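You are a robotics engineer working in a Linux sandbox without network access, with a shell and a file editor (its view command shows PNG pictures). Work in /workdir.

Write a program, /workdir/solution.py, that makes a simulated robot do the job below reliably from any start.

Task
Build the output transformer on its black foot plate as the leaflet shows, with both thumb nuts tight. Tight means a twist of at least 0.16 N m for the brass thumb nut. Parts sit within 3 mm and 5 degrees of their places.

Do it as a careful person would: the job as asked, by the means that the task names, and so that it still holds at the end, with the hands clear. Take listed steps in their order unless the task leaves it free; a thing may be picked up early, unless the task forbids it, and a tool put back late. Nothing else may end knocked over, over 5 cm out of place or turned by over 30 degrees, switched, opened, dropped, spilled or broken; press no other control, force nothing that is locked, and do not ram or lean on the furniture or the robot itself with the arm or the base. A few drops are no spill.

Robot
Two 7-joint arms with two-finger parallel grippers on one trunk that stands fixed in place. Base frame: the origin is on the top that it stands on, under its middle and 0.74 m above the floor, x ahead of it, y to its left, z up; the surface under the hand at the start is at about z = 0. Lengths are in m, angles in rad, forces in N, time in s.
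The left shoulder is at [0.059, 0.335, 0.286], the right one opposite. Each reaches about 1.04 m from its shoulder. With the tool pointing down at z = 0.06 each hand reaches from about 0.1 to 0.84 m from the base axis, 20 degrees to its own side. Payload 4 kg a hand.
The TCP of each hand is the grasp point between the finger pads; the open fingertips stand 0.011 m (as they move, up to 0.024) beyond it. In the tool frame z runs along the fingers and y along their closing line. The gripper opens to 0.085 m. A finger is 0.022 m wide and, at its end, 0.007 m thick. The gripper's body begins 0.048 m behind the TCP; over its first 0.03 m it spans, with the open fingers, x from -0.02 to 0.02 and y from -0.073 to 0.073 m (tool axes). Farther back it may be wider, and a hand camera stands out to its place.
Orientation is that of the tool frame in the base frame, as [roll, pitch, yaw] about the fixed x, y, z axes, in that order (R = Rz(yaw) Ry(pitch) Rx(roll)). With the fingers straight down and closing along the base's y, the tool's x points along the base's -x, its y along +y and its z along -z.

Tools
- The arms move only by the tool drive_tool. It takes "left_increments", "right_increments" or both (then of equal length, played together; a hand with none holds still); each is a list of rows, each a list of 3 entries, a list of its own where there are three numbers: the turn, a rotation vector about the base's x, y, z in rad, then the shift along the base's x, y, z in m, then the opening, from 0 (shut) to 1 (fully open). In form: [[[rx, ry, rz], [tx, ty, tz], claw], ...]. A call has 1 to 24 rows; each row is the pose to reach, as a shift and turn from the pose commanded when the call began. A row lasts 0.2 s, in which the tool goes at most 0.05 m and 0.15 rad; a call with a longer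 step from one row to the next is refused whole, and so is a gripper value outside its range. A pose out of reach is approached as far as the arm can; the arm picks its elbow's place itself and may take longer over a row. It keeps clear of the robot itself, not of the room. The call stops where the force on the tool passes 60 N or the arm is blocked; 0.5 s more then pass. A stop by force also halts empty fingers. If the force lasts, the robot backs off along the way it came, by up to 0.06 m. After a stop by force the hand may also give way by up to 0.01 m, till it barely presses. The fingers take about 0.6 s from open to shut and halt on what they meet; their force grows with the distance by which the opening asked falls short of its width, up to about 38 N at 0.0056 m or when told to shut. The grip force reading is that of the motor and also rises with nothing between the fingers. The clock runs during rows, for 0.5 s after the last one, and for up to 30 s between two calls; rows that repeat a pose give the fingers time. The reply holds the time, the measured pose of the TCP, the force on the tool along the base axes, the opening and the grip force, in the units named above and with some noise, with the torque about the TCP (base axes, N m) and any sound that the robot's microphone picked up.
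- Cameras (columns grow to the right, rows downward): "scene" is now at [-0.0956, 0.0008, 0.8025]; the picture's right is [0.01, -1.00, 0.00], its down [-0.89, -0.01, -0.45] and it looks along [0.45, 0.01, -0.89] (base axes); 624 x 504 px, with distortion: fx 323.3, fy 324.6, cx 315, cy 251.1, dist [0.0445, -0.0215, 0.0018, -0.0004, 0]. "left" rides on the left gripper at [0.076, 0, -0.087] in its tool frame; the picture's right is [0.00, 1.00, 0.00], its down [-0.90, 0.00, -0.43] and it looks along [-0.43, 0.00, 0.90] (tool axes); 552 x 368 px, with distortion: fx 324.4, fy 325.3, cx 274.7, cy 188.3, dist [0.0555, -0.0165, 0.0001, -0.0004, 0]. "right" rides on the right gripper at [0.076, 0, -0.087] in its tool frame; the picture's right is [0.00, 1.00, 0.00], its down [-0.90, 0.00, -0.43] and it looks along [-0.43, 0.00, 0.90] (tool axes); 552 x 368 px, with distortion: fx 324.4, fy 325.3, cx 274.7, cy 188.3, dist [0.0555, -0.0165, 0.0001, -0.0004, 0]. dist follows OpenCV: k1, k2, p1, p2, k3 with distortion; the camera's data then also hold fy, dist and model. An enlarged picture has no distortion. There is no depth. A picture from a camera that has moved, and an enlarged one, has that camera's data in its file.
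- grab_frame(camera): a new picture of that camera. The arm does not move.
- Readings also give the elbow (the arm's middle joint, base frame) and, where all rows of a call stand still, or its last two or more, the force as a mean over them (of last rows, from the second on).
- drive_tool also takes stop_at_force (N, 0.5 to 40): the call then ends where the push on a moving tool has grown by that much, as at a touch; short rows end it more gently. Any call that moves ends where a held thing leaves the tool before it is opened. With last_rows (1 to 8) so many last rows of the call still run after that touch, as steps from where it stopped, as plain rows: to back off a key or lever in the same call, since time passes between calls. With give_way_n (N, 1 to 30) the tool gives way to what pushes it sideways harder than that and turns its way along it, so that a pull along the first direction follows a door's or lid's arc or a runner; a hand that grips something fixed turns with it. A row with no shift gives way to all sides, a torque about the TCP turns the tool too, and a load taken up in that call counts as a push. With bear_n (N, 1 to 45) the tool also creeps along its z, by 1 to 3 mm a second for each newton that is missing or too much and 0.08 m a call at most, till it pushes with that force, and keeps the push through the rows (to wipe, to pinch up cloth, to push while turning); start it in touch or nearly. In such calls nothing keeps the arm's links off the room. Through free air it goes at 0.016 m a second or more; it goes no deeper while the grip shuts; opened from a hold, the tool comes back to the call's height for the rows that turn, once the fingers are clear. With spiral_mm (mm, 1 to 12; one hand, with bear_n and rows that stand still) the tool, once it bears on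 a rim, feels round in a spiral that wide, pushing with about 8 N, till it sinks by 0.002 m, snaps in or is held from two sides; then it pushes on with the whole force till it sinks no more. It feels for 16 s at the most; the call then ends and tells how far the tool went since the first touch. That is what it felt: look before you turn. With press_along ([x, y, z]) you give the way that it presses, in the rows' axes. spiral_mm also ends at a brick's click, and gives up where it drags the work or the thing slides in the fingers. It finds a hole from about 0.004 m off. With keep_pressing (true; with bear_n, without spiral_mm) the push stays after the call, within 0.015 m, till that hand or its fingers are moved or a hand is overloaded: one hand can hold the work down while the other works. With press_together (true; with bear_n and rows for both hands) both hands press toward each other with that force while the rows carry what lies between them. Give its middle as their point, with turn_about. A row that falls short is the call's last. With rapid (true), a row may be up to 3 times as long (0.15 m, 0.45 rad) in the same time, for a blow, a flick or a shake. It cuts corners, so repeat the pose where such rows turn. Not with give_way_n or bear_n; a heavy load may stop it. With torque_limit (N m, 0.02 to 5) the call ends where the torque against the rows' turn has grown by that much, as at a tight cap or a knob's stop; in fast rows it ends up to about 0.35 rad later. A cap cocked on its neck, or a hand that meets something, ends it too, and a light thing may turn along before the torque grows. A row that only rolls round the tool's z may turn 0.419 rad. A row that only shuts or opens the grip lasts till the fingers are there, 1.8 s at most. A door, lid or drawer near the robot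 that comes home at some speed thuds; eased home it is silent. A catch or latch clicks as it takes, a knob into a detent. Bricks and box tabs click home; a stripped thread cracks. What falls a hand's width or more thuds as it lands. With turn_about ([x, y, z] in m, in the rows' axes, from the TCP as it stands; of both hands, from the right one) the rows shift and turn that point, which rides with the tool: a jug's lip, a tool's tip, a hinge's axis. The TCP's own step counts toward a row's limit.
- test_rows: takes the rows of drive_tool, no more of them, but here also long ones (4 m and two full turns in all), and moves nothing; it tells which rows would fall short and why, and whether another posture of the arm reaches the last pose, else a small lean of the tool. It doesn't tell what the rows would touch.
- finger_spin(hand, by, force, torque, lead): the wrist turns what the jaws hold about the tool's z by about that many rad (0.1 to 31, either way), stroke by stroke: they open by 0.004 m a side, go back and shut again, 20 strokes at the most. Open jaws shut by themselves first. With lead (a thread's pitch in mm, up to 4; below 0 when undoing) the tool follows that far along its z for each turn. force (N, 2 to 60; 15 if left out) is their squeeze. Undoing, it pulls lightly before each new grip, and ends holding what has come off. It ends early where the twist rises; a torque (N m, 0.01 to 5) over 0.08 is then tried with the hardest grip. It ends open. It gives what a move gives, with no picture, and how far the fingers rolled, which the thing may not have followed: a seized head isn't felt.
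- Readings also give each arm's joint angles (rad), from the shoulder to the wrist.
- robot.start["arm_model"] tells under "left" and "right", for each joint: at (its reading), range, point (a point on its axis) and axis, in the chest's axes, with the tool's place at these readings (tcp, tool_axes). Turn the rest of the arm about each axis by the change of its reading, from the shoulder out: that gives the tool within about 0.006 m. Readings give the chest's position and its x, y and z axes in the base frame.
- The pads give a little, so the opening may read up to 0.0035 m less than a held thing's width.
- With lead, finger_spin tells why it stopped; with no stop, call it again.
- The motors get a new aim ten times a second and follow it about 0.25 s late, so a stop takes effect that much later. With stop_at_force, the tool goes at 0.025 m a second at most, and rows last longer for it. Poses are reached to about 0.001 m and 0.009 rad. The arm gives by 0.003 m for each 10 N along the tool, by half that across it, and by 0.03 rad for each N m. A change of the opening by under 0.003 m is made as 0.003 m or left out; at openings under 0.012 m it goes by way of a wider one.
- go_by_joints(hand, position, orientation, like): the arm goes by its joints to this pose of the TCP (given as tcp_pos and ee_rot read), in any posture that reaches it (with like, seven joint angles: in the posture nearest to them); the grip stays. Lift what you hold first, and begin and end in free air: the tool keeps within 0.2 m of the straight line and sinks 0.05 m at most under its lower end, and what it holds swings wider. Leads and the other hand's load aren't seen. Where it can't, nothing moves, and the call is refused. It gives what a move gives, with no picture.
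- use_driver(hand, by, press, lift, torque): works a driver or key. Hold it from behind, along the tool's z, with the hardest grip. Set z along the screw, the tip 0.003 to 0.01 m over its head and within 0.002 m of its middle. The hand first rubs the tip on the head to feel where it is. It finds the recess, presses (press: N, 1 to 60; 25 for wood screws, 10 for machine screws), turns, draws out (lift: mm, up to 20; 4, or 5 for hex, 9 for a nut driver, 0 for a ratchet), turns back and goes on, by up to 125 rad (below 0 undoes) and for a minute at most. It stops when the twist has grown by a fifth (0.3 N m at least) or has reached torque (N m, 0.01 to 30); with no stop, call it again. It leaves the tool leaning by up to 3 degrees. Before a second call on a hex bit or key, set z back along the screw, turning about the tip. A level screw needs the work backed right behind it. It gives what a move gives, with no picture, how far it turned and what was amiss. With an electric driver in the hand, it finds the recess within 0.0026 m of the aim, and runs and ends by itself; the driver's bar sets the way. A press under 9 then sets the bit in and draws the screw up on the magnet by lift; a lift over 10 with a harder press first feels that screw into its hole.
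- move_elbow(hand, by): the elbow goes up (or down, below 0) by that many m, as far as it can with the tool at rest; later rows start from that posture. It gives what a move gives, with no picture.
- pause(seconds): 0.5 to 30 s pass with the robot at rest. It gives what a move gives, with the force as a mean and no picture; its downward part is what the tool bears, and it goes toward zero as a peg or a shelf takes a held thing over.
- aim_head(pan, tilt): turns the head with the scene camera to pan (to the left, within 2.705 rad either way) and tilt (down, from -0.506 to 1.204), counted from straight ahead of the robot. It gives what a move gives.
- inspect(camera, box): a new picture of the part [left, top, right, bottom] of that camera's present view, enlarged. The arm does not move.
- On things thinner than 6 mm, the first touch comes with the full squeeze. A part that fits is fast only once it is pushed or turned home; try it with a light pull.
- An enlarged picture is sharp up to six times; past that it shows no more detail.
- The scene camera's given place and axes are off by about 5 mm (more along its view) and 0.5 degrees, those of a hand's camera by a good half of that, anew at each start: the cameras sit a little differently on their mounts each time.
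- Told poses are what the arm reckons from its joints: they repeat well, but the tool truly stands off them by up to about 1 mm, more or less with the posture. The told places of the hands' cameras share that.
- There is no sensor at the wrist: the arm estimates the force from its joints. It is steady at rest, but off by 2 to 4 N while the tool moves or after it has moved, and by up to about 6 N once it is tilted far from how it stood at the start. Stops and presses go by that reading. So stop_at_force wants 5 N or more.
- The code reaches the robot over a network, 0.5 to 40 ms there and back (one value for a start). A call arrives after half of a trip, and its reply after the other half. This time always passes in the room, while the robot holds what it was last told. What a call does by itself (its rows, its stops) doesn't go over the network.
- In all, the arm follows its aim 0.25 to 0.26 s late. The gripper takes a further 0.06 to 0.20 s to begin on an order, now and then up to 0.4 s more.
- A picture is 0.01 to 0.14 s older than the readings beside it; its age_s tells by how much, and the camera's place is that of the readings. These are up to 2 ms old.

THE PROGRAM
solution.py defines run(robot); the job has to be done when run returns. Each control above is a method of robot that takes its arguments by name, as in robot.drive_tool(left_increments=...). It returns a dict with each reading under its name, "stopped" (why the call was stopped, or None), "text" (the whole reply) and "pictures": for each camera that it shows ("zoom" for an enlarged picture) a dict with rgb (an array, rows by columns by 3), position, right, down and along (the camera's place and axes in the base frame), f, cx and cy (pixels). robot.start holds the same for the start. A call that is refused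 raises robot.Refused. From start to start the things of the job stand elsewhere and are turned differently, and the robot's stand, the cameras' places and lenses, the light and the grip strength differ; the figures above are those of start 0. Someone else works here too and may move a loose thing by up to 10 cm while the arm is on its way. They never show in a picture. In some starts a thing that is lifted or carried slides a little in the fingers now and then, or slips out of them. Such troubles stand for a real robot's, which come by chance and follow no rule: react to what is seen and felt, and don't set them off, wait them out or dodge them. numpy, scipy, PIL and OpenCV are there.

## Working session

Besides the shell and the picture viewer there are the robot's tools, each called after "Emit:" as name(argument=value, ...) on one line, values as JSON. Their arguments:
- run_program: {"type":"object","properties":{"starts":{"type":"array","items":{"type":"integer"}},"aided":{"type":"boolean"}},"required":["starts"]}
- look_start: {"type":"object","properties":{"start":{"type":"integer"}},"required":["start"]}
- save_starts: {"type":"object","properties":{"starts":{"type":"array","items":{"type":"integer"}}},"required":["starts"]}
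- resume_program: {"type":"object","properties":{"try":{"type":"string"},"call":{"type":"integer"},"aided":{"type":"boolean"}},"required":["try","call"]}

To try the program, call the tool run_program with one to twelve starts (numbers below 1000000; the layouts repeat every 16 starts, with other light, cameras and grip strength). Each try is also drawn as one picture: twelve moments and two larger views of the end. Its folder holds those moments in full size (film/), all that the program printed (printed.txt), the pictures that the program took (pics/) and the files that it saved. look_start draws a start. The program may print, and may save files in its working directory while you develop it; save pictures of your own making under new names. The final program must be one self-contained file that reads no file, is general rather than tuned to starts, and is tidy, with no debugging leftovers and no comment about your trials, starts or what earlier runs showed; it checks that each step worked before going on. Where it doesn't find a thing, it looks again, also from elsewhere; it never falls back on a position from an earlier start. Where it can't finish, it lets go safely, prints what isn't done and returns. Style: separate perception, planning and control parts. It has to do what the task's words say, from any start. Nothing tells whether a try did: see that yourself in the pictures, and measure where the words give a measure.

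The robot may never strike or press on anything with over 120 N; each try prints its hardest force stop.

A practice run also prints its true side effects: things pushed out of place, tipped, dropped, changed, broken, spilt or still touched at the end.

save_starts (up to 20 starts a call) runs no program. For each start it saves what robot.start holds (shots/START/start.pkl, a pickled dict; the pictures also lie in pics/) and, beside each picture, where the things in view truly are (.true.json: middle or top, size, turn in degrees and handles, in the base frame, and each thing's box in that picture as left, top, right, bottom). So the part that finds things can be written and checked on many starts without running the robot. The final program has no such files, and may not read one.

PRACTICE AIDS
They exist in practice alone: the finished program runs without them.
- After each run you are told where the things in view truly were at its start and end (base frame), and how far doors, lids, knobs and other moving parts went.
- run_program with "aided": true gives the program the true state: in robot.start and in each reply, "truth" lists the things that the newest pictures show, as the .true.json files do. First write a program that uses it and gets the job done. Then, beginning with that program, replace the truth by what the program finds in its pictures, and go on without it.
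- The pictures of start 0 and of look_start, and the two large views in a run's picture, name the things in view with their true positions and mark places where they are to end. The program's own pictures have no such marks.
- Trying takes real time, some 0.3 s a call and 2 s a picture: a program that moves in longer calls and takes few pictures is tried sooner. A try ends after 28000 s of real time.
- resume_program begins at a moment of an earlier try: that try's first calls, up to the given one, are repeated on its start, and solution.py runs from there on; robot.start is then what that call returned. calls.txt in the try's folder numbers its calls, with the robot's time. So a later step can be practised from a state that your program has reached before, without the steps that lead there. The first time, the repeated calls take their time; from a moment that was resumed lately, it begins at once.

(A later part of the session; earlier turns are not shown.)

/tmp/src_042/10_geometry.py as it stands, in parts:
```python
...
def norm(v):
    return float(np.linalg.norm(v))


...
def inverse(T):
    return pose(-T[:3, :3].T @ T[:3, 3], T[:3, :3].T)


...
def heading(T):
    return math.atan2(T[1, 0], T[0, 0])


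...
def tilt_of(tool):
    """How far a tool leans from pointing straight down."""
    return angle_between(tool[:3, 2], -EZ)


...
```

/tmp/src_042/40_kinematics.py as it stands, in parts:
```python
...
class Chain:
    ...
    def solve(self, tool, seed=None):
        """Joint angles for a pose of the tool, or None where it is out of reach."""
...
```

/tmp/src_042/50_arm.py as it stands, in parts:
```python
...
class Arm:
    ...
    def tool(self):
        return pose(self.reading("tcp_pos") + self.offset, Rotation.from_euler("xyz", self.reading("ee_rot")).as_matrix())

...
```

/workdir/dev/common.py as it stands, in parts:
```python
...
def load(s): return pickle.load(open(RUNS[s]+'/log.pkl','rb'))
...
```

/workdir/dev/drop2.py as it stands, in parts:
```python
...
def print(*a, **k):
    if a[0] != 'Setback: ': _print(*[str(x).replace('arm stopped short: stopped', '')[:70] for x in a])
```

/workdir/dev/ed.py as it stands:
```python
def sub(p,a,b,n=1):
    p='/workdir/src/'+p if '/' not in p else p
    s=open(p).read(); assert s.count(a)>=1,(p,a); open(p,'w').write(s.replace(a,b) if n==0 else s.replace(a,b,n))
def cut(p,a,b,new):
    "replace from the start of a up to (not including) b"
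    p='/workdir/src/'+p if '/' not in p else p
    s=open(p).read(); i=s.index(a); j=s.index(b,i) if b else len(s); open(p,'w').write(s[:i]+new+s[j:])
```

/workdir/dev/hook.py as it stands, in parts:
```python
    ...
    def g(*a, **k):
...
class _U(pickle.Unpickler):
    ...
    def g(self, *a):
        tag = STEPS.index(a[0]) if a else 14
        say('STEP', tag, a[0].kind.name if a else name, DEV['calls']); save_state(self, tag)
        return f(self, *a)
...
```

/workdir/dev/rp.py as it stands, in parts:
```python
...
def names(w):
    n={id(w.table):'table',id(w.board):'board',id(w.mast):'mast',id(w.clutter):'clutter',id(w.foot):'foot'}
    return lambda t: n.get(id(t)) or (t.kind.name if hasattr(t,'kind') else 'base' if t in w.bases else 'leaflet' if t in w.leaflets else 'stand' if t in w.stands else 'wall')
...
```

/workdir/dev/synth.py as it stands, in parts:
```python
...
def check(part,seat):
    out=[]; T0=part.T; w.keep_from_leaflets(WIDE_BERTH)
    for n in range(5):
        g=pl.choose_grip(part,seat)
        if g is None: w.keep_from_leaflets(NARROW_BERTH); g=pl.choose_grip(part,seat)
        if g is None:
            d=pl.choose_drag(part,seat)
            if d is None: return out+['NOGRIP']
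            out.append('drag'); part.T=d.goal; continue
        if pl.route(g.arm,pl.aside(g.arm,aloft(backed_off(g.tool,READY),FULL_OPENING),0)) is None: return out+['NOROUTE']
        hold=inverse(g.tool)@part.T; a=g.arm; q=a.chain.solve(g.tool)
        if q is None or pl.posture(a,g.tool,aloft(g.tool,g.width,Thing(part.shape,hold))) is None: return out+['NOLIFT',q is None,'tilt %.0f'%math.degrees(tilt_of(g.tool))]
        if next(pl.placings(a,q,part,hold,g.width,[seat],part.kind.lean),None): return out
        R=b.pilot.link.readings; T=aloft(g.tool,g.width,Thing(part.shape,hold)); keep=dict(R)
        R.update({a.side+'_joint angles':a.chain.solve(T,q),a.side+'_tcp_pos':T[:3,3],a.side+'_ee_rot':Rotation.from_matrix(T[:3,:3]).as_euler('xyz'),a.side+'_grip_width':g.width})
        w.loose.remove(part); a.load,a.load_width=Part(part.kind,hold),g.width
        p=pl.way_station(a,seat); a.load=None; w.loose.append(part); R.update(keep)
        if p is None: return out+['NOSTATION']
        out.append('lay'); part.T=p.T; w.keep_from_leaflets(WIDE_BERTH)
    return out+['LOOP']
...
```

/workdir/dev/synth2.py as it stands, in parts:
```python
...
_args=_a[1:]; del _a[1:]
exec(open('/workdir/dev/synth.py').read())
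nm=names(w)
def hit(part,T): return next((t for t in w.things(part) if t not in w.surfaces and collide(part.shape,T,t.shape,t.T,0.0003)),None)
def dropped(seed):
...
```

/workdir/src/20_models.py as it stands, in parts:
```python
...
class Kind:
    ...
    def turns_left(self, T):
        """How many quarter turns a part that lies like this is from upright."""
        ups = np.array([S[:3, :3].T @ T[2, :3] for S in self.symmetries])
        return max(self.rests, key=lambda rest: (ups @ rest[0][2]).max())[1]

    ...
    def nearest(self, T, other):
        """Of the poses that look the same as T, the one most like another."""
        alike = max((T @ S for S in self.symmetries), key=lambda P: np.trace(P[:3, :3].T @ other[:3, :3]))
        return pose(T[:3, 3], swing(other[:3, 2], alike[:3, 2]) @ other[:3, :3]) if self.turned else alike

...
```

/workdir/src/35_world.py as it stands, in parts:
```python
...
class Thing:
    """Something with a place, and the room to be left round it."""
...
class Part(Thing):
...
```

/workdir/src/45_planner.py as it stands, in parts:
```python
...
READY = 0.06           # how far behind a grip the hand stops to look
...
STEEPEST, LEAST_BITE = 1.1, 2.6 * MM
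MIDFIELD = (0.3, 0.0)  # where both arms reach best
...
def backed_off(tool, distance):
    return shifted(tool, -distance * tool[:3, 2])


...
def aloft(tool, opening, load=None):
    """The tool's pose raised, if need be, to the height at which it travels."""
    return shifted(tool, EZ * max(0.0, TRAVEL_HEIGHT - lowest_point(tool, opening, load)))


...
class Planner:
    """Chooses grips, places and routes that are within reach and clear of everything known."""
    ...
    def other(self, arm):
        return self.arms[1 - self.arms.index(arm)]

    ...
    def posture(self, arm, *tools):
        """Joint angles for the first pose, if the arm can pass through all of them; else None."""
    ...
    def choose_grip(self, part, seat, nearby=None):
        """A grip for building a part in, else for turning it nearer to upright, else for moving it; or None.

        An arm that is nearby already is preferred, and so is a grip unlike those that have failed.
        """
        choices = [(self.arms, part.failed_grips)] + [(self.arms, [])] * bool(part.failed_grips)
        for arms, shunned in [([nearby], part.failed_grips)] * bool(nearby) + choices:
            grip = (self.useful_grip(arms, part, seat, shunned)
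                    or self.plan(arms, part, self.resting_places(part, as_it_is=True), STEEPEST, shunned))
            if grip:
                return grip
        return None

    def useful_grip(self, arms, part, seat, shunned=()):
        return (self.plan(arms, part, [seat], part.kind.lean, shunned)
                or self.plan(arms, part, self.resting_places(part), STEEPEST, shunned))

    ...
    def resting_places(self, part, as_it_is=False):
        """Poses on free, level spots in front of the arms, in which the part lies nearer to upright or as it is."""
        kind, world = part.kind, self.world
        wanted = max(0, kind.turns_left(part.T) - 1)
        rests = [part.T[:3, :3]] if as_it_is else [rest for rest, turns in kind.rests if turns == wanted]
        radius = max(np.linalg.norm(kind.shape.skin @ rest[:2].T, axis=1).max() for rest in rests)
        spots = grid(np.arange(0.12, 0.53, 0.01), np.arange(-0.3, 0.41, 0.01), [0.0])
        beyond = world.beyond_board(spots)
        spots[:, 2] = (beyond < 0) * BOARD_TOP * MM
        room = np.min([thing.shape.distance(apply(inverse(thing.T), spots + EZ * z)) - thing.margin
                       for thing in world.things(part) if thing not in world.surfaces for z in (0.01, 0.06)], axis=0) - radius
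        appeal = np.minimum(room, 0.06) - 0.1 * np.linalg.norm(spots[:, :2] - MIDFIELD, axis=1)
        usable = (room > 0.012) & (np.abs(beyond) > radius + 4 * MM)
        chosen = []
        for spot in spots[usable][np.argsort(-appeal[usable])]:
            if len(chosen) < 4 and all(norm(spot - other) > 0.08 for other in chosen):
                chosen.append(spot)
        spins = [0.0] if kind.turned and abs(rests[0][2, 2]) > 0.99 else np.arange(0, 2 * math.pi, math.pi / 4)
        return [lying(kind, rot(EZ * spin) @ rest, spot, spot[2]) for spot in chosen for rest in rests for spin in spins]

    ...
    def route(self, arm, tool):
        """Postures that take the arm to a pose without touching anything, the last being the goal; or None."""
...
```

```bash
cd /workdir && pkill -f synth2; cp /tmp/s0.txt /tmp/s0_old.txt; cp /tmp/s1.txt /tmp/s1_old.txt; python - <<'E'
exec(open('dev/ed.py').read())
sub('dev/synth.py',"""q=a.chain.solve(g.tool)
        if q is None or pl.posture(a,g.tool,aloft(g.tool,g.width,Thing(part.shape,hold))) is None: return out+['NOLIFT',q is None,'tilt %.0f'%math.degrees(tilt_of(g.tool))]
""","""q=None; rd=backed_off(g.tool,READY)
        for P in (aloft(rd,g.opening),rd,g.tool): q=a.chain.solve(P,q)
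""")
sub('dev/synth2.py',"nm=names(w)\n","nm=lambda t: names(w)(t)\n")
E
cat > /tmp/h.py <<'E'
import sys; A=sys.argv[1:]; del sys.argv[1:]
exec(open('/workdir/dev/synth2.py').read())
_p=Planner.plan
def plan(self,arms,part,goals,lean,sh):
    t=time.time(); g=_p(self,arms,part,goals,lean,sh)
    if len(goals)>1 or g: print('  '*(part not in w.loose),'plan',(part.T[:3,3]*1e3).round(),'up',part.T[2,:3],'hd %.0f'%math.degrees(heading(part.T)),len(goals),lean,g and (g.arm.side,'%.2f w%.0f tilt %.0f'%(g.cost,g.width*1e3,math.degrees(tilt_of(g.tool))),'z',g.tool[:3,2],'in part',part.T[:3,:3].T@g.tool[:3,2]),'%.1fs'%(time.time()-t),flush=True)
    return g
Planner.plan=plan
_ws=Planner.way_station
def ws(self,arm,seat):
    p=_ws(self,arm,seat); print('STATION',p and ((p.T[:3,3]*1e3).round(),p.T[2,:3],p.drop)); return p
Planner.way_station=ws
for s in A:
    part,seat,met=dropped(int(s)); print('==',s,part.kind.name,w.board.T[:2,3],len(w.built)); print(check(part,seat))
E
(timeout 500 python /tmp/h.py 69 160 > /tmp/s0.txt 2>&1 &); timeout 500 python /tmp/h.py 266 2>&1 | cut -c1-170| tail -50; sleep 5; cut -c1-170 /tmp/s0.txt | head -70
```

```text
== 266 core [ 0.31 -0.01] 1
 plan [191. 131.  21.] up [0. 1. 0.] hd -151 32 1.1 ('left', '6.47 w56 tilt 37', 'z', array([-0.53, -0.29, -0.79]), 'in part', array([ 0.61, -0.79, -0.  ])) 1.0s
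   plan [390. 240.  51.] up [-1.  0.  0.] hd 180 32 1.1 ('right', '7.61 w24 tilt 30', 'z', array([ 0.5 , -0.  , -0.87]), 'in part', array([ 0.87,  0.  , -0.5 ])) 0.6s
STATION (array([390., 240.,  51.]), array([-1.,  0.,  0.]), np.float64(0.0))
 plan [390. 240.  51.] up [-1.  0.  0.] hd 180 32 1.1 ('right', '7.61 w24 tilt 30', 'z', array([ 0.5 , -0.  , -0.87]), 'in part', array([ 0.87,  0.  , -0.5 ])) 0.6s
   plan [120. 220.  28.] up [0. 0. 1.] hd 180 32 1.1 ('right', '2.22 w24 tilt 23', 'z', array([-0.38,  0.  , -0.92]), 'in part', array([ 0.38,  0.  , -0.92])) 3.7s
STATION (array([120., 220.,  28.]), array([0., 0., 1.]), np.float64(0.0))
 plan [120. 220.  28.] up [0. 0. 1.] hd 180 32 1.1 ('right', '2.23 w24 tilt 23', 'z', array([-0.38,  0.  , -0.92]), 'in part', array([ 0.38,  0.  , -0.92])) 3.8s
   plan [120. 220.  28.] up [0. 0. 1.] hd 180 32 1.1 ('right', '2.15 w24 tilt 23', 'z', array([-0.38,  0.  , -0.92]), 'in part', array([ 0.38,  0.  , -0.92])) 3.8s
STATION (array([120., 220.,  28.]), array([0., 0., 1.]), np.float64(0.0))
 plan [120. 220.  28.] up [0. 0. 1.] hd 180 32 1.1 ('right', '2.23 w24 tilt 23', 'z', array([-0.38,  0.  , -0.92]), 'in part', array([ 0.38,  0.  , -0.92])) 3.8s
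   plan [120. 220.  28.] up [0. 0. 1.] hd 180 32 1.1 ('right', '2.15 w24 tilt 23', 'z', array([-0.38,  0.  , -0.92]), 'in part', array([ 0.38,  0.  , -0.92])) 3.7s
STATION (array([120., 220.,  28.]), array([0., 0., 1.]), np.float64(0.0))
 plan [120. 220.  28.] up [0. 0. 1.] hd 180 32 1.1 ('right', '2.23 w24 tilt 23', 'z', array([-0.38,  0.  , -0.92]), 'in part', array([ 0.38,  0.  , -0.92])) 3.7s
   plan [120. 220.  28.] up [0. 0. 1.] hd 180 32 1.1 ('right', '2.15 w24 tilt 23', 'z', array([-0.38,  0.  , -0.92]), 'in part', array([ 0.38,  0.  , -0.92])) 3.8s
STATION (array([120., 220.,  28.]), array([0., 0., 1.]), np.float64(0.0))
['lay', 'lay', 'lay', 'lay', 'lay', 'LOOP']
== 69 red coil [0.31 0.1 ] 3
 plan [309.  62.  33.] up [0. 1. 0.] hd 85 32 1.1 ('left', '5.88 w54 tilt 45', 'z', array([-0.7 ,  0.06, -0.71]), 'in part', array([-0.  , -0.71, -0.71])) 5.5s
   plan [ 120. -200.    6.] up [0. 0. 1.] hd -45 32 1.1 ('left', '0.72 w54 tilt 7', 'z', array([-0.09, -0.09, -0.99]), 'in part', array([-0.  , -0.13, -0.99])) 0.1s
STATION (array([ 120., -200.,    6.]), array([0., 0., 1.]), np.float64(0.006))
 plan [ 120. -200.    6.] up [0. 0. 1.] hd -45 32 1.1 ('left', '0.75 w54 tilt 7', 'z', array([-0.09, -0.09, -0.99]), 'in part', array([-0.  , -0.13, -0.99])) 0.1s
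   plan [ 120. -200.    6.] up [0. 0. 1.] hd -45 32 1.1 ('left', '0.59 w54 tilt 7', 'z', array([-0.09, -0.09, -0.99]), 'in part', array([-0.  , -0.13, -0.99])) 0.1s
STATION (array([ 120., -200.,    6.]), array([0., 0., 1.]), np.float64(0.0))
 plan [ 120. -200.    6.] up [0. 0. 1.] hd -45 32 1.1 ('left', '0.75 w54 tilt 7', 'z', array([-0.09, -0.09, -0.99]), 'in part', array([-0.  , -0.13, -0.99])) 0.1s
   plan [ 120. -200.    6.] up [0. 0. 1.] hd -45 32 1.1 ('left', '0.59 w54 tilt 7', 'z', array([-0.09, -0.09, -0.99]), 'in part', array([-0.  , -0.13, -0.99])) 0.1s
STATION (array([ 120., -200.,    6.]), array([0., 0., 1.]), np.float64(0.0))
 plan [ 120. -200.    6.] up [0. 0. 1.] hd -45 32 1.1 ('left', '0.75 w54 tilt 7', 'z', array([-0.09, -0.09, -0.99]), 'in part', array([-0.  , -0.13, -0.99])) 0.1s
   plan [ 120. -200.    6.] up [0. 0. 1.] hd -45 32 1.1 ('left', '0.59 w54 tilt 7', 'z', array([-0.09, -0.09, -0.99]), 'in part', array([-0.  , -0.13, -0.99])) 0.1s
STATION (array([ 120., -200.,    6.]), array([0., 0., 1.]), np.float64(0.0))
 plan [ 120. -200.    6.] up [0. 0. 1.] hd -45 32 1.1 ('left', '0.75 w54 tilt 7', 'z', array([-0.09, -0.09, -0.99]), 'in part', array([-0.  , -0.13, -0.99])) 0.1s
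   plan [ 120. -200.    6.] up [0. 0. 1.] hd -45 32 1.1 ('left', '0.59 w54 tilt 7', 'z', array([-0.09, -0.09, -0.99]), 'in part', array([-0.  , -0.13, -0.99])) 0.1s
STATION (array([ 120., -200.,    6.]), array([0., 0., 1.]), np.float64(0.0))
['lay', 'lay', 'lay', 'lay', 'lay', 'LOOP']
== 160 red coil [0.31 0.1 ] 3
 plan [ 25. 168.  24.] up [0. 1. 0.] hd 15 32 1.1 None 0.1s
 plan [ 25. 168.  24.] up [0. 1. 0.] hd 15 32 1.1 None 0.1s
 plan [ 25. 168.  24.] up [0. 1. 0.] hd 15 32 1.1 None 0.1s
 plan [ 25. 168.  24.] up [0. 1. 0.] hd 15 32 1.1 None 0.1s
 plan [138.  55.  24.] up [-0.  1.  0.] hd 15 32 1.1 None 0.3s
 plan [138.  55.  24.] up [-0.  1.  0.] hd 15 32 1.1 None 0.5s
 plan [136. 122.  24.] up [-0.  1.  0.] hd 15 32 1.1 None 0.1s
 plan [136. 122.  24.] up [-0.  1.  0.] hd 15 32 1.1 ('right', '0.13 w54 tilt 0', 'z', array([ 0., -0., -1.]), 'in part', array([ 0., -1.,  0.])) 0.2s
 plan [136. 122.  24.] up [-0.  1.  0.] hd 15 32 1.1 None 0.1s
 plan [136. 122.  24.] up [-0.  1.  0.] hd 15 32 1.1 ('right', '0.13 w54 tilt 0', 'z', array([ 0., -0., -1.]), 'in part', array([ 0., -1.,  0.])) 0.2s
   plan [120. 110.  24.] up [-0.  1.  0.] hd 15 32 1.1 None 0.1s
   plan [260. -70.  33.] up [-0.  1.  0.] hd 15 32 1.1 ('left', '7.33 w54 tilt 38', 'z', array([-0.15,  0.59, -0.79]), 'in part', array([-0.  , -0.79, -0.61])) 1.3s
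STATION (array([260., -70.,  33.]), array([-0.,  1.,  0.]), np.float64(0.0))
 plan [260. -70.  33.] up [-0.  1.  0.] hd 15 32 1.1 ('left', '7.33 w54 tilt 38', 'z', array([-0.15,  0.59, -0.79]), 'in part', array([-0.  , -0.79, -0.61])) 1.4s
   plan [ 120. -200.    6.] up [0. 0. 1.] hd -45 32 1.1 ('left', '0.76 w54 tilt 7', 'z', array([-0.09, -0.09, -0.99]), 'in part', array([-0.  , -0.13, -0.99])) 0.1s
STATION (array([ 120., -200.,    6.]), array([0., 0., 1.]), np.float64(0.006))
 plan [ 120. -200.    6.] up [0. 0. 1.] hd -45 32 1.1 ('left', '0.75 w54 tilt 7', 'z', array([-0.09, -0.09, -0.99]), 'in part', array([-0.  , -0.13, -0.99])) 0.1s
   plan [ 120. -200.    6.] up [0. 0. 1.] hd -45 32 1.1 ('left', '0.59 w54 tilt 7', 'z', array([-0.09, -0.09, -0.99]), 'in part', array([-0.  , -0.13, -0.99])) 0.1s
STATION (array([ 120., -200.,    6.]), array([0., 0., 1.]), np.float64(0.0))
 plan [ 120. -200.    6.] up [0. 0. 1.] hd -45 32 1.1 ('left', '0.75 w54 tilt 7', 'z', array([-0.09, -0.09, -0.99]), 'in part', array([-0.  , -0.13, -0.99])) 0.1s
   plan [ 120. -200.    6.] up [0. 0. 1.] hd -45 32 1.1 ('left', '0.59 w54 tilt 7', 'z', array([-0.09, -0.09, -0.99]), 'in part', array([-0.  , -0.13, -0.99])) 0.1s
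STATION (array([ 120., -200.,    6.]), array([0., 0., 1.]), np.float64(0.0))
['drag', 'lay', 'lay', 'lay', 'lay', 'LOOP']
```

```bash
cd /workdir && python - <<'E'
exec(open('dev/ed.py').read())
cut('45_planner.py','''            grip = (self.useful_grip(arms''','''    def plan(self''','''            grip = (self.plan(arms, part, [seat], part.kind.lean, shunned)
                    or self.plan(arms, part, self.resting_places(part), STEEPEST, shunned)
                    or self.plan(arms, part, self.resting_places(part, as_it_is=True), STEEPEST, shunned))
            if grip:
                return grip
        return None

    def leads_on(self, part, seat):
        """Whether a part that lies like this can be built in or, if it isn't upright, be turned nearer to that."""
        if part.kind.turns_left(part.T):
            return self.plan(self.arms, part, self.resting_places(part), STEEPEST, ()) is not None
        return self.plan(self.arms, part, [seat], part.kind.lean, ()) is not None

    def way_station(self, arm, seat):
        """A way to lay the held part down, if possible such that it can be taken on from there; or None."""
        part, found = Part(arm.load.kind, arm.tool @ arm.load.T), []
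        for as_it_is, most_drop in ((False, 9), (True, 30)):
            for _, goals in itertools.groupby(self.resting_places(part, as_it_is), lambda T: tuple(T[:2, 3])):
                placings = self.placings(arm, arm.joints, part, arm.load.T, arm.load_width, goals, STEEPEST + 0.2, most_drop)
                for placing in itertools.islice(placings, 3):
                    if any(np.allclose(part.kind.nearest(placing.T, other.T), other.T, atol=0.01) for other in found):
                        continue
                    if self.route(arm, aloft(placing.T @ inverse(arm.load.T), arm.opening, arm.load)):
                        if self.leads_on(Part(part.kind, placing.T), seat):
                            return placing
                        found.append(placing)
        return min(found, key=lambda placing: placing.cost + self.random.uniform(0, 0.5), default=None)

''')
sub('45_planner.py','if len(chosen) < 4 and','if len(chosen) < 5 and')
sub('45_planner.py','- 0.1 * np.linalg.norm(spots[:, :2] - MIDFIELD, axis=1)','- 0.15 * np.linalg.norm(spots[:, :2] - MIDFIELD, axis=1)')
E
export OMP_NUM_THREADS=1 OPENBLAS_NUM_THREADS=1; (timeout 560 python /tmp/h.py 69 160 266 15 > /tmp/s0.txt 2>&1 &); timeout 560 python /tmp/h.py 33 258 2>&1 | cut -c1-170| tail -60; sleep 5; cut -c1-170 /tmp/s0.txt | grep -v "None 0\." | head -70
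```

```text
== 33 thumb nut [0.36 0.04] 13
 plan [159. -39.   7.] up [ 0.  0. -1.] hd 120 40 1.1 ('right', '6.93 w23 tilt 45', 'z', array([-0.18, -0.68, -0.71]), 'in part', array([-0.5 , -0.5 ,  0.71])) 18.6s
   plan [ 310. -120.   21.] up [0.71 0.71 0.  ] hd -135 5 1.1 None 0.5s
   plan [ 310. -120.   21.] up [0.71 0.71 0.  ] hd -90 5 1.1 None 1.7s
   plan [ 300. -120.   16.] up [ 0.  0. -1.] hd 60 40 1.1 ('right', '5.41 w23 tilt 60', 'z', array([-0.75,  0.43, -0.5 ]), 'in part', array([ 0.  , -0.87,  0.5 ])) 36.2s
STATION (array([ 300., -120.,   16.]), array([ 0.,  0., -1.]), np.float64(0.006))
 plan [ 300. -120.   16.] up [ 0.  0. -1.] hd 60 40 1.1 ('right', '5.41 w23 tilt 60', 'z', array([-0.75,  0.43, -0.5 ]), 'in part', array([ 0.  , -0.87,  0.5 ])) 35.7s
   plan [ 310. -120.   21.] up [0. 1. 0.] hd -90 5 1.1 None 1.5s
   plan [ 310. -120.   21.] up [0. 1. 0.] hd -135 5 1.1 None 0.4s
   plan [ 310. -120.   21.] up [-0.26  0.97  0.  ] hd -45 5 1.1 None 1.3s
   plan [200. -70.  12.] up [0.26 0.97 0.  ] hd 0 5 1.1 None 0.4s
   plan [200. -70.  12.] up [-0.26  0.97  0.  ] hd -90 5 1.1 None 0.3s
   plan [170.  10.  12.] up [0. 1. 0.] hd 0 5 1.1 ('left', '6.92 w23 tilt 38', 'z', array([-0.  ,  0.61, -0.79]), 'in part', array([-0.  , -0.79, -0.61])) 4.6s
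STATION (array([170.,  10.,  12.]), array([0., 1., 0.]), np.float64(0.005))
 plan [170.  10.  12.] up [0. 1. 0.] hd 0 5 1.1 ('left', '6.92 w23 tilt 38', 'z', array([-0.  ,  0.61, -0.79]), 'in part', array([-0.  , -0.79, -0.61])) 4.8s
   plan [ 300. -120.   16.] up [0. 0. 1.] hd -75 1 0.05 ('right', '0.10 w23 tilt 0', 'z', array([-0.,  0., -1.]), 'in part', array([-0., -0., -1.])) 0.2s
STATION (array([ 300., -120.,   16.]), array([0., 0., 1.]), np.float64(0.006))
 plan [ 300. -120.   16.] up [0. 0. 1.] hd -75 1 0.05 ('right', '0.10 w23 tilt 0', 'z', array([-0.,  0., -1.]), 'in part', array([-0., -0., -1.])) 0.2s
['lay', 'lay', 'lay']
== 258 thumb nut [0.36 0.04] 14
 plan [248. -30.  16.] up [ 0.  0. -1.] hd -56 40 1.1 ('left', '8.66 w23 tilt 30', 'z', array([ 0.35,  0.35, -0.87]), 'in part', array([-0.1 , -0.49,  0.87])) 5.6s
   plan [ 190. -150.   12.] up [0.26 0.97 0.  ] hd -90 5 1.1 None 0.3s
   plan [ 300. -120.   16.] up [ 0.  0. -1.] hd -56 40 1.1 ('right', '5.47 w23 tilt 60', 'z', array([-0.75,  0.43, -0.5 ]), 'in part', array([-0.78,  0.38,  0.5 ])) 39.2s
STATION (array([ 300., -120.,   16.]), array([ 0.,  0., -1.]), np.float64(0.0))
 plan [ 300. -120.   16.] up [ 0.  0. -1.] hd -56 40 1.1 ('right', '5.47 w23 tilt 60', 'z', array([-0.75,  0.43, -0.5 ]), 'in part', array([-0.78,  0.38,  0.5 ])) 39.2s
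   plan [ 310. -120.   21.] up [ 0.87 -0.5   0.  ] hd 90 5 1.1 None 1.4s
   plan [ 310. -120.   21.] up [ 0.87 -0.5   0.  ] hd 45 5 1.1 None 0.4s
   plan [170.  10.  12.] up [ 0.87 -0.5   0.  ] hd 180 5 1.1 ('left', '6.92 w23 tilt 38', 'z', array([-0.  ,  0.61, -0.79]), 'in part', array([-0.69,  0.4 , -0.61])) 4.5s
STATION (array([170.,  10.,  12.]), array([ 0.87, -0.5 ,  0.  ]), np.float64(0.006))
 plan [170.  10.  12.] up [ 0.87 -0.5   0.  ] hd 180 5 1.1 ('left', '6.92 w23 tilt 38', 'z', array([-0.  ,  0.61, -0.79]), 'in part', array([-0.69,  0.4 , -0.61])) 4.6s
   plan [ 300. -120.   16.] up [0. 0. 1.] hd 45 1 0.05 ('right', '0.08 w23 tilt 0', 'z', array([-0.,  0., -1.]), 'in part', array([-0.,  0., -1.])) 0.2s
STATION (array([ 300., -120.,   16.]), array([0., 0., 1.]), np.float64(0.006))
 plan [ 300. -120.   16.] up [0. 0. 1.] hd 45 1 0.05 ('right', '0.08 w23 tilt 0', 'z', array([-0.,  0., -1.]), 'in part', array([-0.,  0., -1.])) 0.2s
['lay', 'lay', 'lay']
== 69 red coil [0.31 0.1 ] 3
 plan [309.  62.  33.] up [0. 1. 0.] hd 85 40 1.1 ('left', '5.82 w54 tilt 45', 'z', array([-0.7 ,  0.06, -0.71]), 'in part', array([-0.  , -0.71, -0.71])) 6.0s
   plan [260. -70.  14.] up [0. 0. 1.] hd -45 1 0.3 ('right', '0.20 w48 tilt 0', 'z', array([-0.,  0., -1.]), 'in part', array([-0.,  0., -1.])) 0.7s
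STATION (array([260., -70.,  14.]), array([0., 0., 1.]), np.float64(0.006))
 plan [260. -70.  14.] up [0. 0. 1.] hd -45 1 0.3 ('right', '0.20 w48 tilt 0', 'z', array([-0.,  0., -1.]), 'in part', array([-0.,  0., -1.])) 0.7s
['lay']
== 160 red coil [0.31 0.1 ] 3
 plan [136. 122.  24.] up [-0.  1.  0.] hd 15 40 1.1 ('right', '0.13 w54 tilt 0', 'z', array([ 0., -0., -1.]), 'in part', array([ 0., -1.,  0.])) 0.2s
 plan [136. 122.  24.] up [-0.  1.  0.] hd 15 40 1.1 ('right', '0.13 w54 tilt 0', 'z', array([ 0., -0., -1.]), 'in part', array([ 0., -1.,  0.])) 0.2s
   plan [260. -70.  33.] up [-0.  1.  0.] hd 15 40 1.1 ('left', '7.33 w54 tilt 38', 'z', array([-0.15,  0.59, -0.79]), 'in part', array([-0.  , -0.79, -0.61])) 1.4s
STATION (array([260., -70.,  33.]), array([-0.,  1.,  0.]), np.float64(0.0))
 plan [260. -70.  33.] up [-0.  1.  0.] hd 15 40 1.1 ('left', '7.33 w54 tilt 38', 'z', array([-0.15,  0.59, -0.79]), 'in part', array([-0.  , -0.79, -0.61])) 1.4s
   plan [260. -70.  14.] up [0. 0. 1.] hd -45 1 0.3 ('right', '0.20 w48 tilt 0', 'z', array([-0.,  0., -1.]), 'in part', array([-0.,  0., -1.])) 0.7s
STATION (array([260., -70.,  14.]), array([0., 0., 1.]), np.float64(0.006))
 plan [260. -70.  14.] up [0. 0. 1.] hd -45 1 0.3 ('right', '0.20 w48 tilt 0', 'z', array([-0.,  0., -1.]), 'in part', array([-0.,  0., -1.])) 0.7s
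['drag', 'lay', 'lay']
== 266 core [ 0.31 -0.01] 1
 plan [191. 131.  21.] up [0. 1. 0.] hd -151 40 1.1 ('left', '6.47 w56 tilt 37', 'z', array([-0.53, -0.29, -0.79]), 'in part', array([ 0.61, -0.79, -0.  ])) 1.0s
   plan [ 270. -170.   51.] up [-1.  0.  0.] hd -45 40 1.1 ('right', '5.08 w24 tilt 52', 'z', array([-0.56,  0.56, -0.61]), 'in part', array([ 0.61, -0.  , -0.79])) 1.5s
STATION (array([ 270., -170.,   51.]), array([-1.,  0.,  0.]), np.float64(0.0))
 plan [ 270. -170.   51.] up [-1.  0.  0.] hd -45 40 1.1 ('right', '5.08 w24 tilt 52', 'z', array([-0.56,  0.56, -0.61]), 'in part', array([ 0.61, -0.  , -0.79])) 1.4s
   plan [120. 140.  28.] up [0. 0. 1.] hd 135 1 0.3 ('right', '0.15 w24 tilt 0', 'z', array([-0.,  0., -1.]), 'in part', array([ 0.,  0., -1.])) 0.2s
STATION (array([120., 140.,  28.]), array([0., 0., 1.]), np.float64(0.0))
 plan [120. 140.  28.] up [0. 0. 1.] hd 135 1 0.3 ('right', '0.14 w24 tilt 0', 'z', array([-0.,  0., -1.]), 'in part', array([ 0.,  0., -1.])) 0.1s
['lay', 'lay']
== 15 thumb nut [0.36 0.14] 13
 plan [265. 440.  16.] up [ 0.  0. -1.] hd 155 40 1.1 ('right', '4.74 w23 tilt 60', 'z', array([ 0.22,  0.84, -0.5 ]), 'in part', array([0.16, 0.85, 0.5 ])) 22.1s
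   plan [310. -20.  21.] up [-0.26 -0.97  0.  ] hd 90 5 1.1 None 1.5s
   plan [200.   0.  12.] up [ 0. -1.  0.] hd -135 5 1.1 None 6.0s
   plan [180. -80.  12.] up [-0.26 -0.97  0.  ] hd -180 5 1.1 None 1.2s
   plan [170.  80.  12.] up [ 0. -1.  0.] hd 180 5 1.1 ('left', '6.86 w23 tilt 38', 'z', array([-0.  ,  0.61, -0.79]), 'in part', array([ 0.  ,  0.79, -0.61])) 6.5s
STATION (array([170.,  80.,  12.]), array([ 0., -1.,  0.]), np.float64(0.008))
 plan [170.  80.  12.] up [ 0. -1.  0.] hd 180 5 1.1 ('left', '6.86 w23 tilt 38', 'z', array([-0.  ,  0.61, -0.79]), 'in part', array([ 0.  ,  0.79, -0.61])) 6.8s
   plan [300. -20.  16.] up [0. 0. 1.] hd 105 1 0.05 ('right', '0.13 w23 tilt 0', 'z', array([-0.,  0., -1.]), 'in part', array([ 0.,  0., -1.])) 0.2s
STATION (array([300., -20.,  16.]), array([0., 0., 1.]), np.float64(0.006))
 plan [300. -20.  16.] up [0. 0. 1.] hd 105 1 0.05 ('right', '0.13 w23 tilt 0', 'z', array([-0.,  0., -1.]), 'in part', array([ 0.,  0., -1.])) 0.2s
['lay', 'lay']
```

```bash
cd /workdir && grep -n "plan thumb nut [2-9]" runs/04[12]*/log.txt | cut -c1-200 | head -20; grep -n "DROP" runs/042*/log.txt | awk '{print $1,$3,$4,$5}' | grep -i "nut\|spacer"; export OMP_NUM_THREADS=1 OPENBLAS_NUM_THREADS=1; (timeout 2400 python dev/synth2.py 0 160 > /tmp/s0.txt 2>&1 &) ; (timeout 2400 python dev/synth2.py 160 320 > /tmp/s1.txt 2>&1 &); sleep 570; wc -l /tmp/s0.txt /tmp/s1.txt; grep -h "NO\|LOOP\|Error" /tmp/s0.txt /tmp/s1.txt
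```

```text
runs/041_start41/log.txt:265: 836.0    plan thumb nut 4 ('right', 'cost 2.83', 'tilt 2', 'yaw 0', 'open 35', array([ 4.  , -0.  , 25.67])) 12.8s
runs/041_start41/log.txt:292:1045.4    plan thumb nut 4 ('right', 'cost 3.02', 'tilt 15', 'yaw 31', 'open 35', array([ 4.  ,  0.  , 19.67])) 3.0s
runs/041_start41/log.txt:295:1056.7    plan thumb nut 4 ('right', 'cost 0.81', 'tilt 8', 'yaw 30', 'open 33', array([ 0.  ,  0.  , 25.17])) 0.6s
runs/041_start41/log.txt:321:1118.9    plan thumb nut 4 ('right', 'cost 0.45', 'tilt 8', 'yaw 49', 'open 35', array([ 0.  ,  0.  , 25.17])) 0.8s
runs/041_start41/log.txt:373:1299.4    plan thumb nut 4 ('left', 'cost 0.50', 'tilt 11', 'yaw -172', 'open 35', array([ 0.  ,  0.  , 25.17])) 1.0s
runs/041_start41/log.txt:376:1306.5    plan thumb nut 4 ('left', 'cost 0.49', 'tilt 8', 'yaw 165', 'open 35', array([ 0.  ,  0.  , 25.17])) 2.6s
runs/041_start41/log.txt:392:1358.9    plan thumb nut 4 None 0.5s
runs/041_start41/log.txt:393:1358.9    plan thumb nut 32 ('left', 'cost 0.58', 'tilt 15', 'yaw 164', 'open 35', array([-4.  ,  0.  , 19.67])) 7.1s
runs/041_start41/log.txt:396:1375.8    plan thumb nut 4 None 0.1s
runs/041_start41/log.txt:397:1375.8    plan thumb nut 32 ('left', 'cost 0.15', 'tilt 15', 'yaw 164', 'open 35', array([ 0.  ,  0.  , 18.17])) 0.8s
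runs/041_start41/log.txt:401:1379.2    plan thumb nut 4 None 0.1s
runs/041_start41/log.txt:402:1379.2    plan thumb nut 32 ('left', 'cost 0.35', 'tilt 15', 'yaw 164', 'open 35', array([ 0.  ,  0.  , 19.67])) 0.7s
runs/041_start41/log.txt:408:1393.8    plan thumb nut 4 ('right', 'cost 8.06', 'tilt 30', 'yaw 163', 'open 35', array([ 0.  ,  0.  , 19.67])) 1.8s
runs/041_start41/log.txt:413:1408.4    plan thumb nut 4 ('right', 'cost 8.06', 'tilt 30', 'yaw 163', 'open 35', array([ 0.  ,  0.  , 19.67])) 1.8s
runs/041_start41/log.txt:416:1422.5    plan thumb nut 4 None 0.3s
runs/041_start41/log.txt:417:1422.5    plan thumb nut 32 ('right', 'cost 0.70', 'tilt 8', 'yaw 163', 'open 35', array([ 4.  ,  0.  , 18.17])) 1.4s
runs/041_start41/log.txt:423:1440.6    plan thumb nut 4 ('right', 'cost 8.02', 'tilt 30', 'yaw 164', 'open 35', array([-0.  ,  0.  , 19.67])) 1.1s
runs/041_start41/log.txt:428:1451.9    plan thumb nut 4 ('right', 'cost 8.02', 'tilt 30', 'yaw 164', 'open 35', array([-0.  ,  0.  , 19.67])) 1.2s
runs/041_start41/log.txt:431:1458.8    plan thumb nut 4 ('right', 'cost 7.94', 'tilt 30', 'yaw 164', 'open 35', array([ 0.  , -0.  , 19.67])) 1.2s
runs/041_start42/log.txt:337:1220.2    plan thumb nut 4 ('left', 'cost 4.55', 'tilt 22', 'yaw -6', 'open 33', array([ 0.  ,  0.  , 21.17])) 5.3s
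runs/042_start44/log.txt:358: DROP spacer 0.0
runs/042_start45/log.txt:283: DROP spacer 0.0
runs/042_start45/log.txt:366: DROP spacer 0.6
runs/042_start50/log.txt:242: DROP spacer 0.0
runs/042_start50/log.txt:481:1175.9 thumb nut 0.0
runs/042_start51/log.txt:340: DROP thumb nut
runs/042_start51/log.txt:422:1269.5 thumb nut 0.2
runs/042_start53/log.txt:297: DROP spacer 0.7
runs/042_start53/log.txt:374:1147.0 thumb nut 0.0
runs/042_start57/log.txt:343: DROP spacer 0.0
  54 /tmp/s0.txt
  47 /tmp/s1.txt
 101 total
11 spacer at [ 375. -118.    7.] tilt 90 clutter NOGRIP 5s
50 spacer at [-151.  154.    7.] tilt 90 leaflet NOGRIP 8s
```

```bash
cd /workdir && sed -n '385,480p' runs/041_start41/log.txt | cut -c1-175 | grep -v "SPIN\|find_known"
```

```text
1330.8    forgot []
1330.8    pick_out (0, 0.88) 9 15.3s [('thumb nut', [239.0, 92.0, 21.0], 90)] missing []
1355.0    follow #276 q0.68 m0.85 at [238.59  92.35  20.6 ] moved [-0.15 -0.02  0.01  0.57  1.97 -6.09] 2.0s
1358.9    follow #277 q0.66 m0.82 at [238.43  92.92  20.6 ] moved [-0.16  0.57  0.   -0.25 -0.89  3.67] 2.1s
1358.9    follow #278 q0.68 m0.86 at [238.44  92.55  20.6 ] moved [ 0.01 -0.37 -0.    0.07  0.24 -1.42] 2.8s
1358.9    pick_out (1, 0.82) 9 0.3s [] missing []
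1358.9    plan thumb nut 1 None 0.1s
1358.9    plan thumb nut 4 None 0.5s
1358.9    plan thumb nut 32 ('left', 'cost 0.58', 'tilt 15', 'yaw 164', 'open 35', array([-4.  ,  0.  , 19.67])) 7.1s
1375.8    follow #279 q0.78 m0.98 at [236.84  92.58  25.58] moved [-1.61  0.03  4.98 -1.18 -4.01 -3.21] 0.7s
1375.8    plan thumb nut 1 None 0.0s
1375.8    plan thumb nut 4 None 0.1s
1375.8    plan thumb nut 32 ('left', 'cost 0.15', 'tilt 15', 'yaw 164', 'open 35', array([ 0.  ,  0.  , 18.17])) 0.8s
1379.2    follow #280 q0.77 m0.96 at [236.57  91.98  23.68] moved [-0.27 -0.6  -1.9  -0.47 -1.52  6.65] 0.7s
1379.2    follow #281 q0.74 m0.93 at [237.24  92.19  20.6 ] moved [ 0.67  0.21 -3.08  0.53  1.82 -1.79] 1.1s
1379.2    plan thumb nut 1 None 0.0s
1379.2    plan thumb nut 4 None 0.1s
1379.2    plan thumb nut 32 ('left', 'cost 0.35', 'tilt 15', 'yaw 164', 'open 35', array([ 0.  ,  0.  , 19.67])) 0.7s
1383.1    follow #282 q0.77 m0.96 at [236.91  91.83  23.71] moved [-0.33 -0.36  3.11 -0.65 -2.18  5.16] 0.7s
1383.1    follow #283 q0.75 m0.94 at [237.15  92.08  20.6 ] moved [ 0.25  0.25 -3.11  0.09  0.26 -3.68] 1.8s
1389.7      [734] drive_tool l {'stop_at_force': 9} [236.2  87.6  39.1] F [-0.2, -1.0, 0.2] w 0.0352 q3 -0.02 
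1393.8    find_in_hand #284 q0.99 at [-0.73  0.33 19.9 ] moved [-0.93  0.33 -0.    0.06  6.12  9.59] 0.4s
1393.8    plan thumb nut 1 None 0.1s
1393.8    plan thumb nut 4 ('right', 'cost 8.06', 'tilt 30', 'yaw 163', 'open 35', array([ 0.  ,  0.  , 19.67])) 1.8s
1402.2      [741] drive_tool l {'stop_at_force': 7} [309.1 -19.7  48.4] F [-1.5, -2.5, 1.8] w 0.0232 q3 -0.04 
1404.0      [742] drive_tool l {'stop_at_force': 7} [309.8 -20.4  40.3] F [-2.7, -1.4, 2.7] w 0.0232 q3 -0.04 
1408.4 STEP 13 thumb nut 745
1408.4    plan thumb nut 1 None 0.1s
1408.4    plan thumb nut 4 ('right', 'cost 8.06', 'tilt 30', 'yaw 163', 'open 35', array([ 0.  ,  0.  , 19.67])) 1.8s
1422.5    follow #285 q0.94 m0.87 at [315.25  -1.27  20.59] moved [ 5.25 18.73 -0.01 -0.98 -3.29 -0.75] 0.8s
1422.5    plan thumb nut 1 None 0.0s
1422.5    plan thumb nut 4 None 0.3s
1422.5    plan thumb nut 32 ('right', 'cost 0.70', 'tilt 8', 'yaw 163', 'open 35', array([ 4.  ,  0.  , 18.17])) 1.4s
1430.7    follow #286 q0.86 m1.08 at [315.24  -1.42  20.58] moved [-0.02 -0.16 -0.01  0.43  1.42  2.79] 0.8s
1430.7    follow #287 q0.89 m1.12 at [315.1   -1.25  20.59] moved [-0.13  0.17  0.01 -0.03 -0.11  0.36] 1.1s
1436.5      [755] drive_tool r {'stop_at_force': 9} [321.4  -3.7  37.9] F [1.2, -0.7, 0.1] w 0.0352 q3 -0.06 
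1440.6    find_in_hand #288 q0.83 at [ 3.46 -0.46 18.04] moved [-0.9  -0.46  0.08  0.27  0.38 -2.04] 0.2s
1440.6    plan thumb nut 1 None 0.0s
1440.6    plan thumb nut 4 ('right', 'cost 8.02', 'tilt 30', 'yaw 164', 'open 35', array([-0.  ,  0.  , 19.67])) 1.1s
1446.0      [761] drive_tool r {'stop_at_force': 7} [315.4 -21.2  45.3] F [1.4, -2.4, 0.6] w 0.0232 q3 -0.07 
1447.5      [762] drive_tool r {'stop_at_force': 7} [314.9 -21.4  38.2] F [0.4, -1.0, -0.2] w 0.0232 q3 -0.07 
1451.9 STEP 13 thumb nut 765
1451.9    plan thumb nut 1 None 0.0s
1451.9    plan thumb nut 4 ('right', 'cost 8.02', 'tilt 30', 'yaw 164', 'open 35', array([-0.  ,  0.  , 19.67])) 1.2s
1458.8    follow #289 q0.93 m0.87 at [309.17 -19.41  20.59] moved [-0.83  0.59 -0.   -0.23 -0.77  0.13] 1.4s
1458.8    plan thumb nut 1 None 0.1s
1458.8    plan thumb nut 4 ('right', 'cost 7.94', 'tilt 30', 'yaw 164', 'open 35', array([ 0.  , -0.  , 19.67])) 1.2s
1463.3    follow #290 q0.91 m0.79 at [309.07 -19.59  20.59] moved [-0.11 -0.18 -0.    0.06  0.2   0.42] 0.6s
1463.3    follow #291 q0.92 m0.79 at [309.12 -19.51  20.59] moved [ 0.05  0.08 -0.   -0.18 -0.63 -0.21] 1.0s
1469.2      [772] drive_tool r {'stop_at_force': 9} [298.9 -17.   37.3] F [-2.9, -3.5, -0.4] w 0.0352 q3 0.13 
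1473.3    find_in_hand #292 q0.77 at [-1.3  -0.08 19.57] moved [-1.06 -0.08  0.78 -0.53  7.27 -0.91] 0.4s
1473.3    plan thumb nut 1 ('right', 'cost 0.11', 'tilt 0', 'yaw 45', 'open 35', array([ 0.  ,  0.  , 25.17])) 0.6s
1485.5      [780] drive_tool r {'stop_at_force': 7} [311.2 -32.1  42.7] F [0.2, -3.3, -0.3] w 0.0232 q3 -0.06 
1487.2      [781] drive_tool r {'stop_at_force': 7} [311.1 -32.3  35.2] F [-0.4, -2.6, -0.4] w 0.0232 q3 -0.06 
1491.6 STEP 13 thumb nut 784
1491.6    plan thumb nut 1 ('right', 'cost 0.12', 'tilt 0', 'yaw 135', 'open 35', array([ 0.  ,  0.  , 25.17])) 1.1s
1499.7    follow #293 q0.90 m1.13 at [300.25 -20.23  16.  ] moved [ 0.25 -0.23  0.    0.32  1.57  0.  ] 0.7s
1499.7    plan thumb nut 1 ('right', 'cost 0.15', 'tilt 0', 'yaw 45', 'open 35', array([-0.  ,  0.  , 25.17])) 0.1s
1507.4    follow #294 q0.92 m1.15 at [300.55 -20.42  16.  ] moved [ 0.31 -0.19  0.    0.97  0.75 -0.  ] 0.7s
1507.4    follow #295 q0.91 m1.14 at [300.42 -20.33  16.  ] moved [-0.14  0.09  0.    0.14  1.07  0.  ] 1.0s
1513.1      [793] drive_tool r {'stop_at_force': 9} [300.2 -20.5  40.9] F [-0.3, -2.5, -0.8] w 0.0352 q3 0.00 
1517.1    find_in_hand #296 q0.92 at [-0.63  0.24 24.58] moved [-0.4   0.24 -0.43  2.3  -1.35  0.  ] 0.2s
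1525.6    find_in_hand #299 q0.88 at [ 0.17 -0.42 26.02] moved [ 0.81 -0.66  1.44 -3.74  0.73 -0.  ] 0.3s
1529.1    find_in_hand #300 q0.78 at [ 0.79 -0.59 24.88] moved [ 0.61 -0.17 -1.14 -5.93  7.03  0.03] 0.3s
1530.6    find_in_hand #301 q0.82 at [ 0.33 -0.38 24.91] moved [-0.46  0.21  0.03  2.52 -2.23 -0.02] 0.3s
1532.1    find_in_hand #302 q0.80 at [ 0.59 -0.48 24.71] moved [ 0.03  0.   -0.19  1.4  -1.29 -0.01] 0.2s
1533.6    aim [ 0.03 -0.19 -0.13  1.07  3.46 -1.39]
1536.1      [811] drive_tool r {'stop_at_force': 5} [299.8  86.7 146.8] F [-1.6, -0.5, 4.4] w 0.0232 q3 -0.01 
1666.3      [836] drive_tool r {'stop_at_force': 7} [299.3  86.8 149.8] F [0.0, -3.0, 1.9] w 0.0 q3 -0.02 stopped in row 17 (right hand): the force on the tool changed by as m
1672.7      [839] drive_tool r {'stop_at_force': 7} [299.5 123.1 138.5] F [-0.3, -2.5, 2.6] w 0.0 q3 -0.03 
1673.6    measure gap 3.30
1673.6    spin 3.0 (20, 0.25) ('', 2.9946594092171024)
1673.6 STEP 14 fasten 840
1679.6      [845] drive_tool r {'stop_at_force': 9} [299.6  87.3 143.4] F [0.6, -2.3, 0.0] w 0.0348 q3 -0.01 
1801.8      [870] drive_tool r {'stop_at_force': 7} [299.5  87.2 147. ] F [-2.4, -2.4, 4.6] w 0.0 q3 -0.01 
1802.7    measure gap 0.50
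1802.7    spin 2.7 (20, 0.25) ('', 2.7027692435865664)
1811.0      [876] drive_tool r {'stop_at_force': 9} [299.  202.5 143. ] F [-2.0, -1.6, -0.2] w 0.0348 q3 -0.02 
```

```bash
sleep 575; wc -l /tmp/s0.txt /tmp/s1.txt; grep -h "NO\|LOOP\|Error" /tmp/s0.txt /tmp/s1.txt
```

```text
  94 /tmp/s0.txt
  88 /tmp/s1.txt
 182 total
11 spacer at [ 375. -118.    7.] tilt 90 clutter NOGRIP 5s
50 spacer at [-151.  154.    7.] tilt 90 leaflet NOGRIP 8s
74 core at [-168. -157.   19.] tilt 95 base NOSTATION 74s
80 core at [ -96. -278.   12.] tilt 90 None drag lay NOROUTE 6s
83 thumb_nut at [ -62. -152.    7.] tilt 180 board lay lay lay lay lay LOOP 79s
237 spacer at [-347. -260.    8.] tilt 0 None NOGRIP 8s
```

```bash
sleep 570; wc -l /tmp/s0.txt /tmp/s1.txt; grep -h "NO\|LOOP\|Error" /tmp/s0.txt /tmp/s1.txt;  cat /tmp/s0.txt /tmp/s1.txt | awk '{t=$NF; sub("s","",t); if (t+0>100) print}'
```

```text
  116 /tmp/s0.txt
  138 /tmp/s1.txt
  254 total
11 spacer at [ 375. -118.    7.] tilt 90 clutter NOGRIP 5s
50 spacer at [-151.  154.    7.] tilt 90 leaflet NOGRIP 8s
74 core at [-168. -157.   19.] tilt 95 base NOSTATION 74s
80 core at [ -96. -278.   12.] tilt 90 None drag lay NOROUTE 6s
83 thumb_nut at [ -62. -152.    7.] tilt 180 board lay lay lay lay lay LOOP 79s
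94 thumb_nut at [ 210. -240.    7.] tilt 180 None lay lay lay lay lay LOOP 395s
107 thumb_nut at [-226.  213.   12.] tilt 90 leaflet NOGRIP 4s
237 spacer at [-347. -260.    8.] tilt 0 None NOGRIP 8s
33 thumb_nut at [  84. -201.    7.] tilt 180 None lay lay lay 114s
94 thumb_nut at [ 210. -240.    7.] tilt 180 None lay lay lay lay lay LOOP 395s
183 thumb_nut at [103. -61.  16.] tilt 180 None lay lay lay 173s
216 thumb_nut at [-43. 134.  16.] tilt 180 None lay lay lay 158s
```

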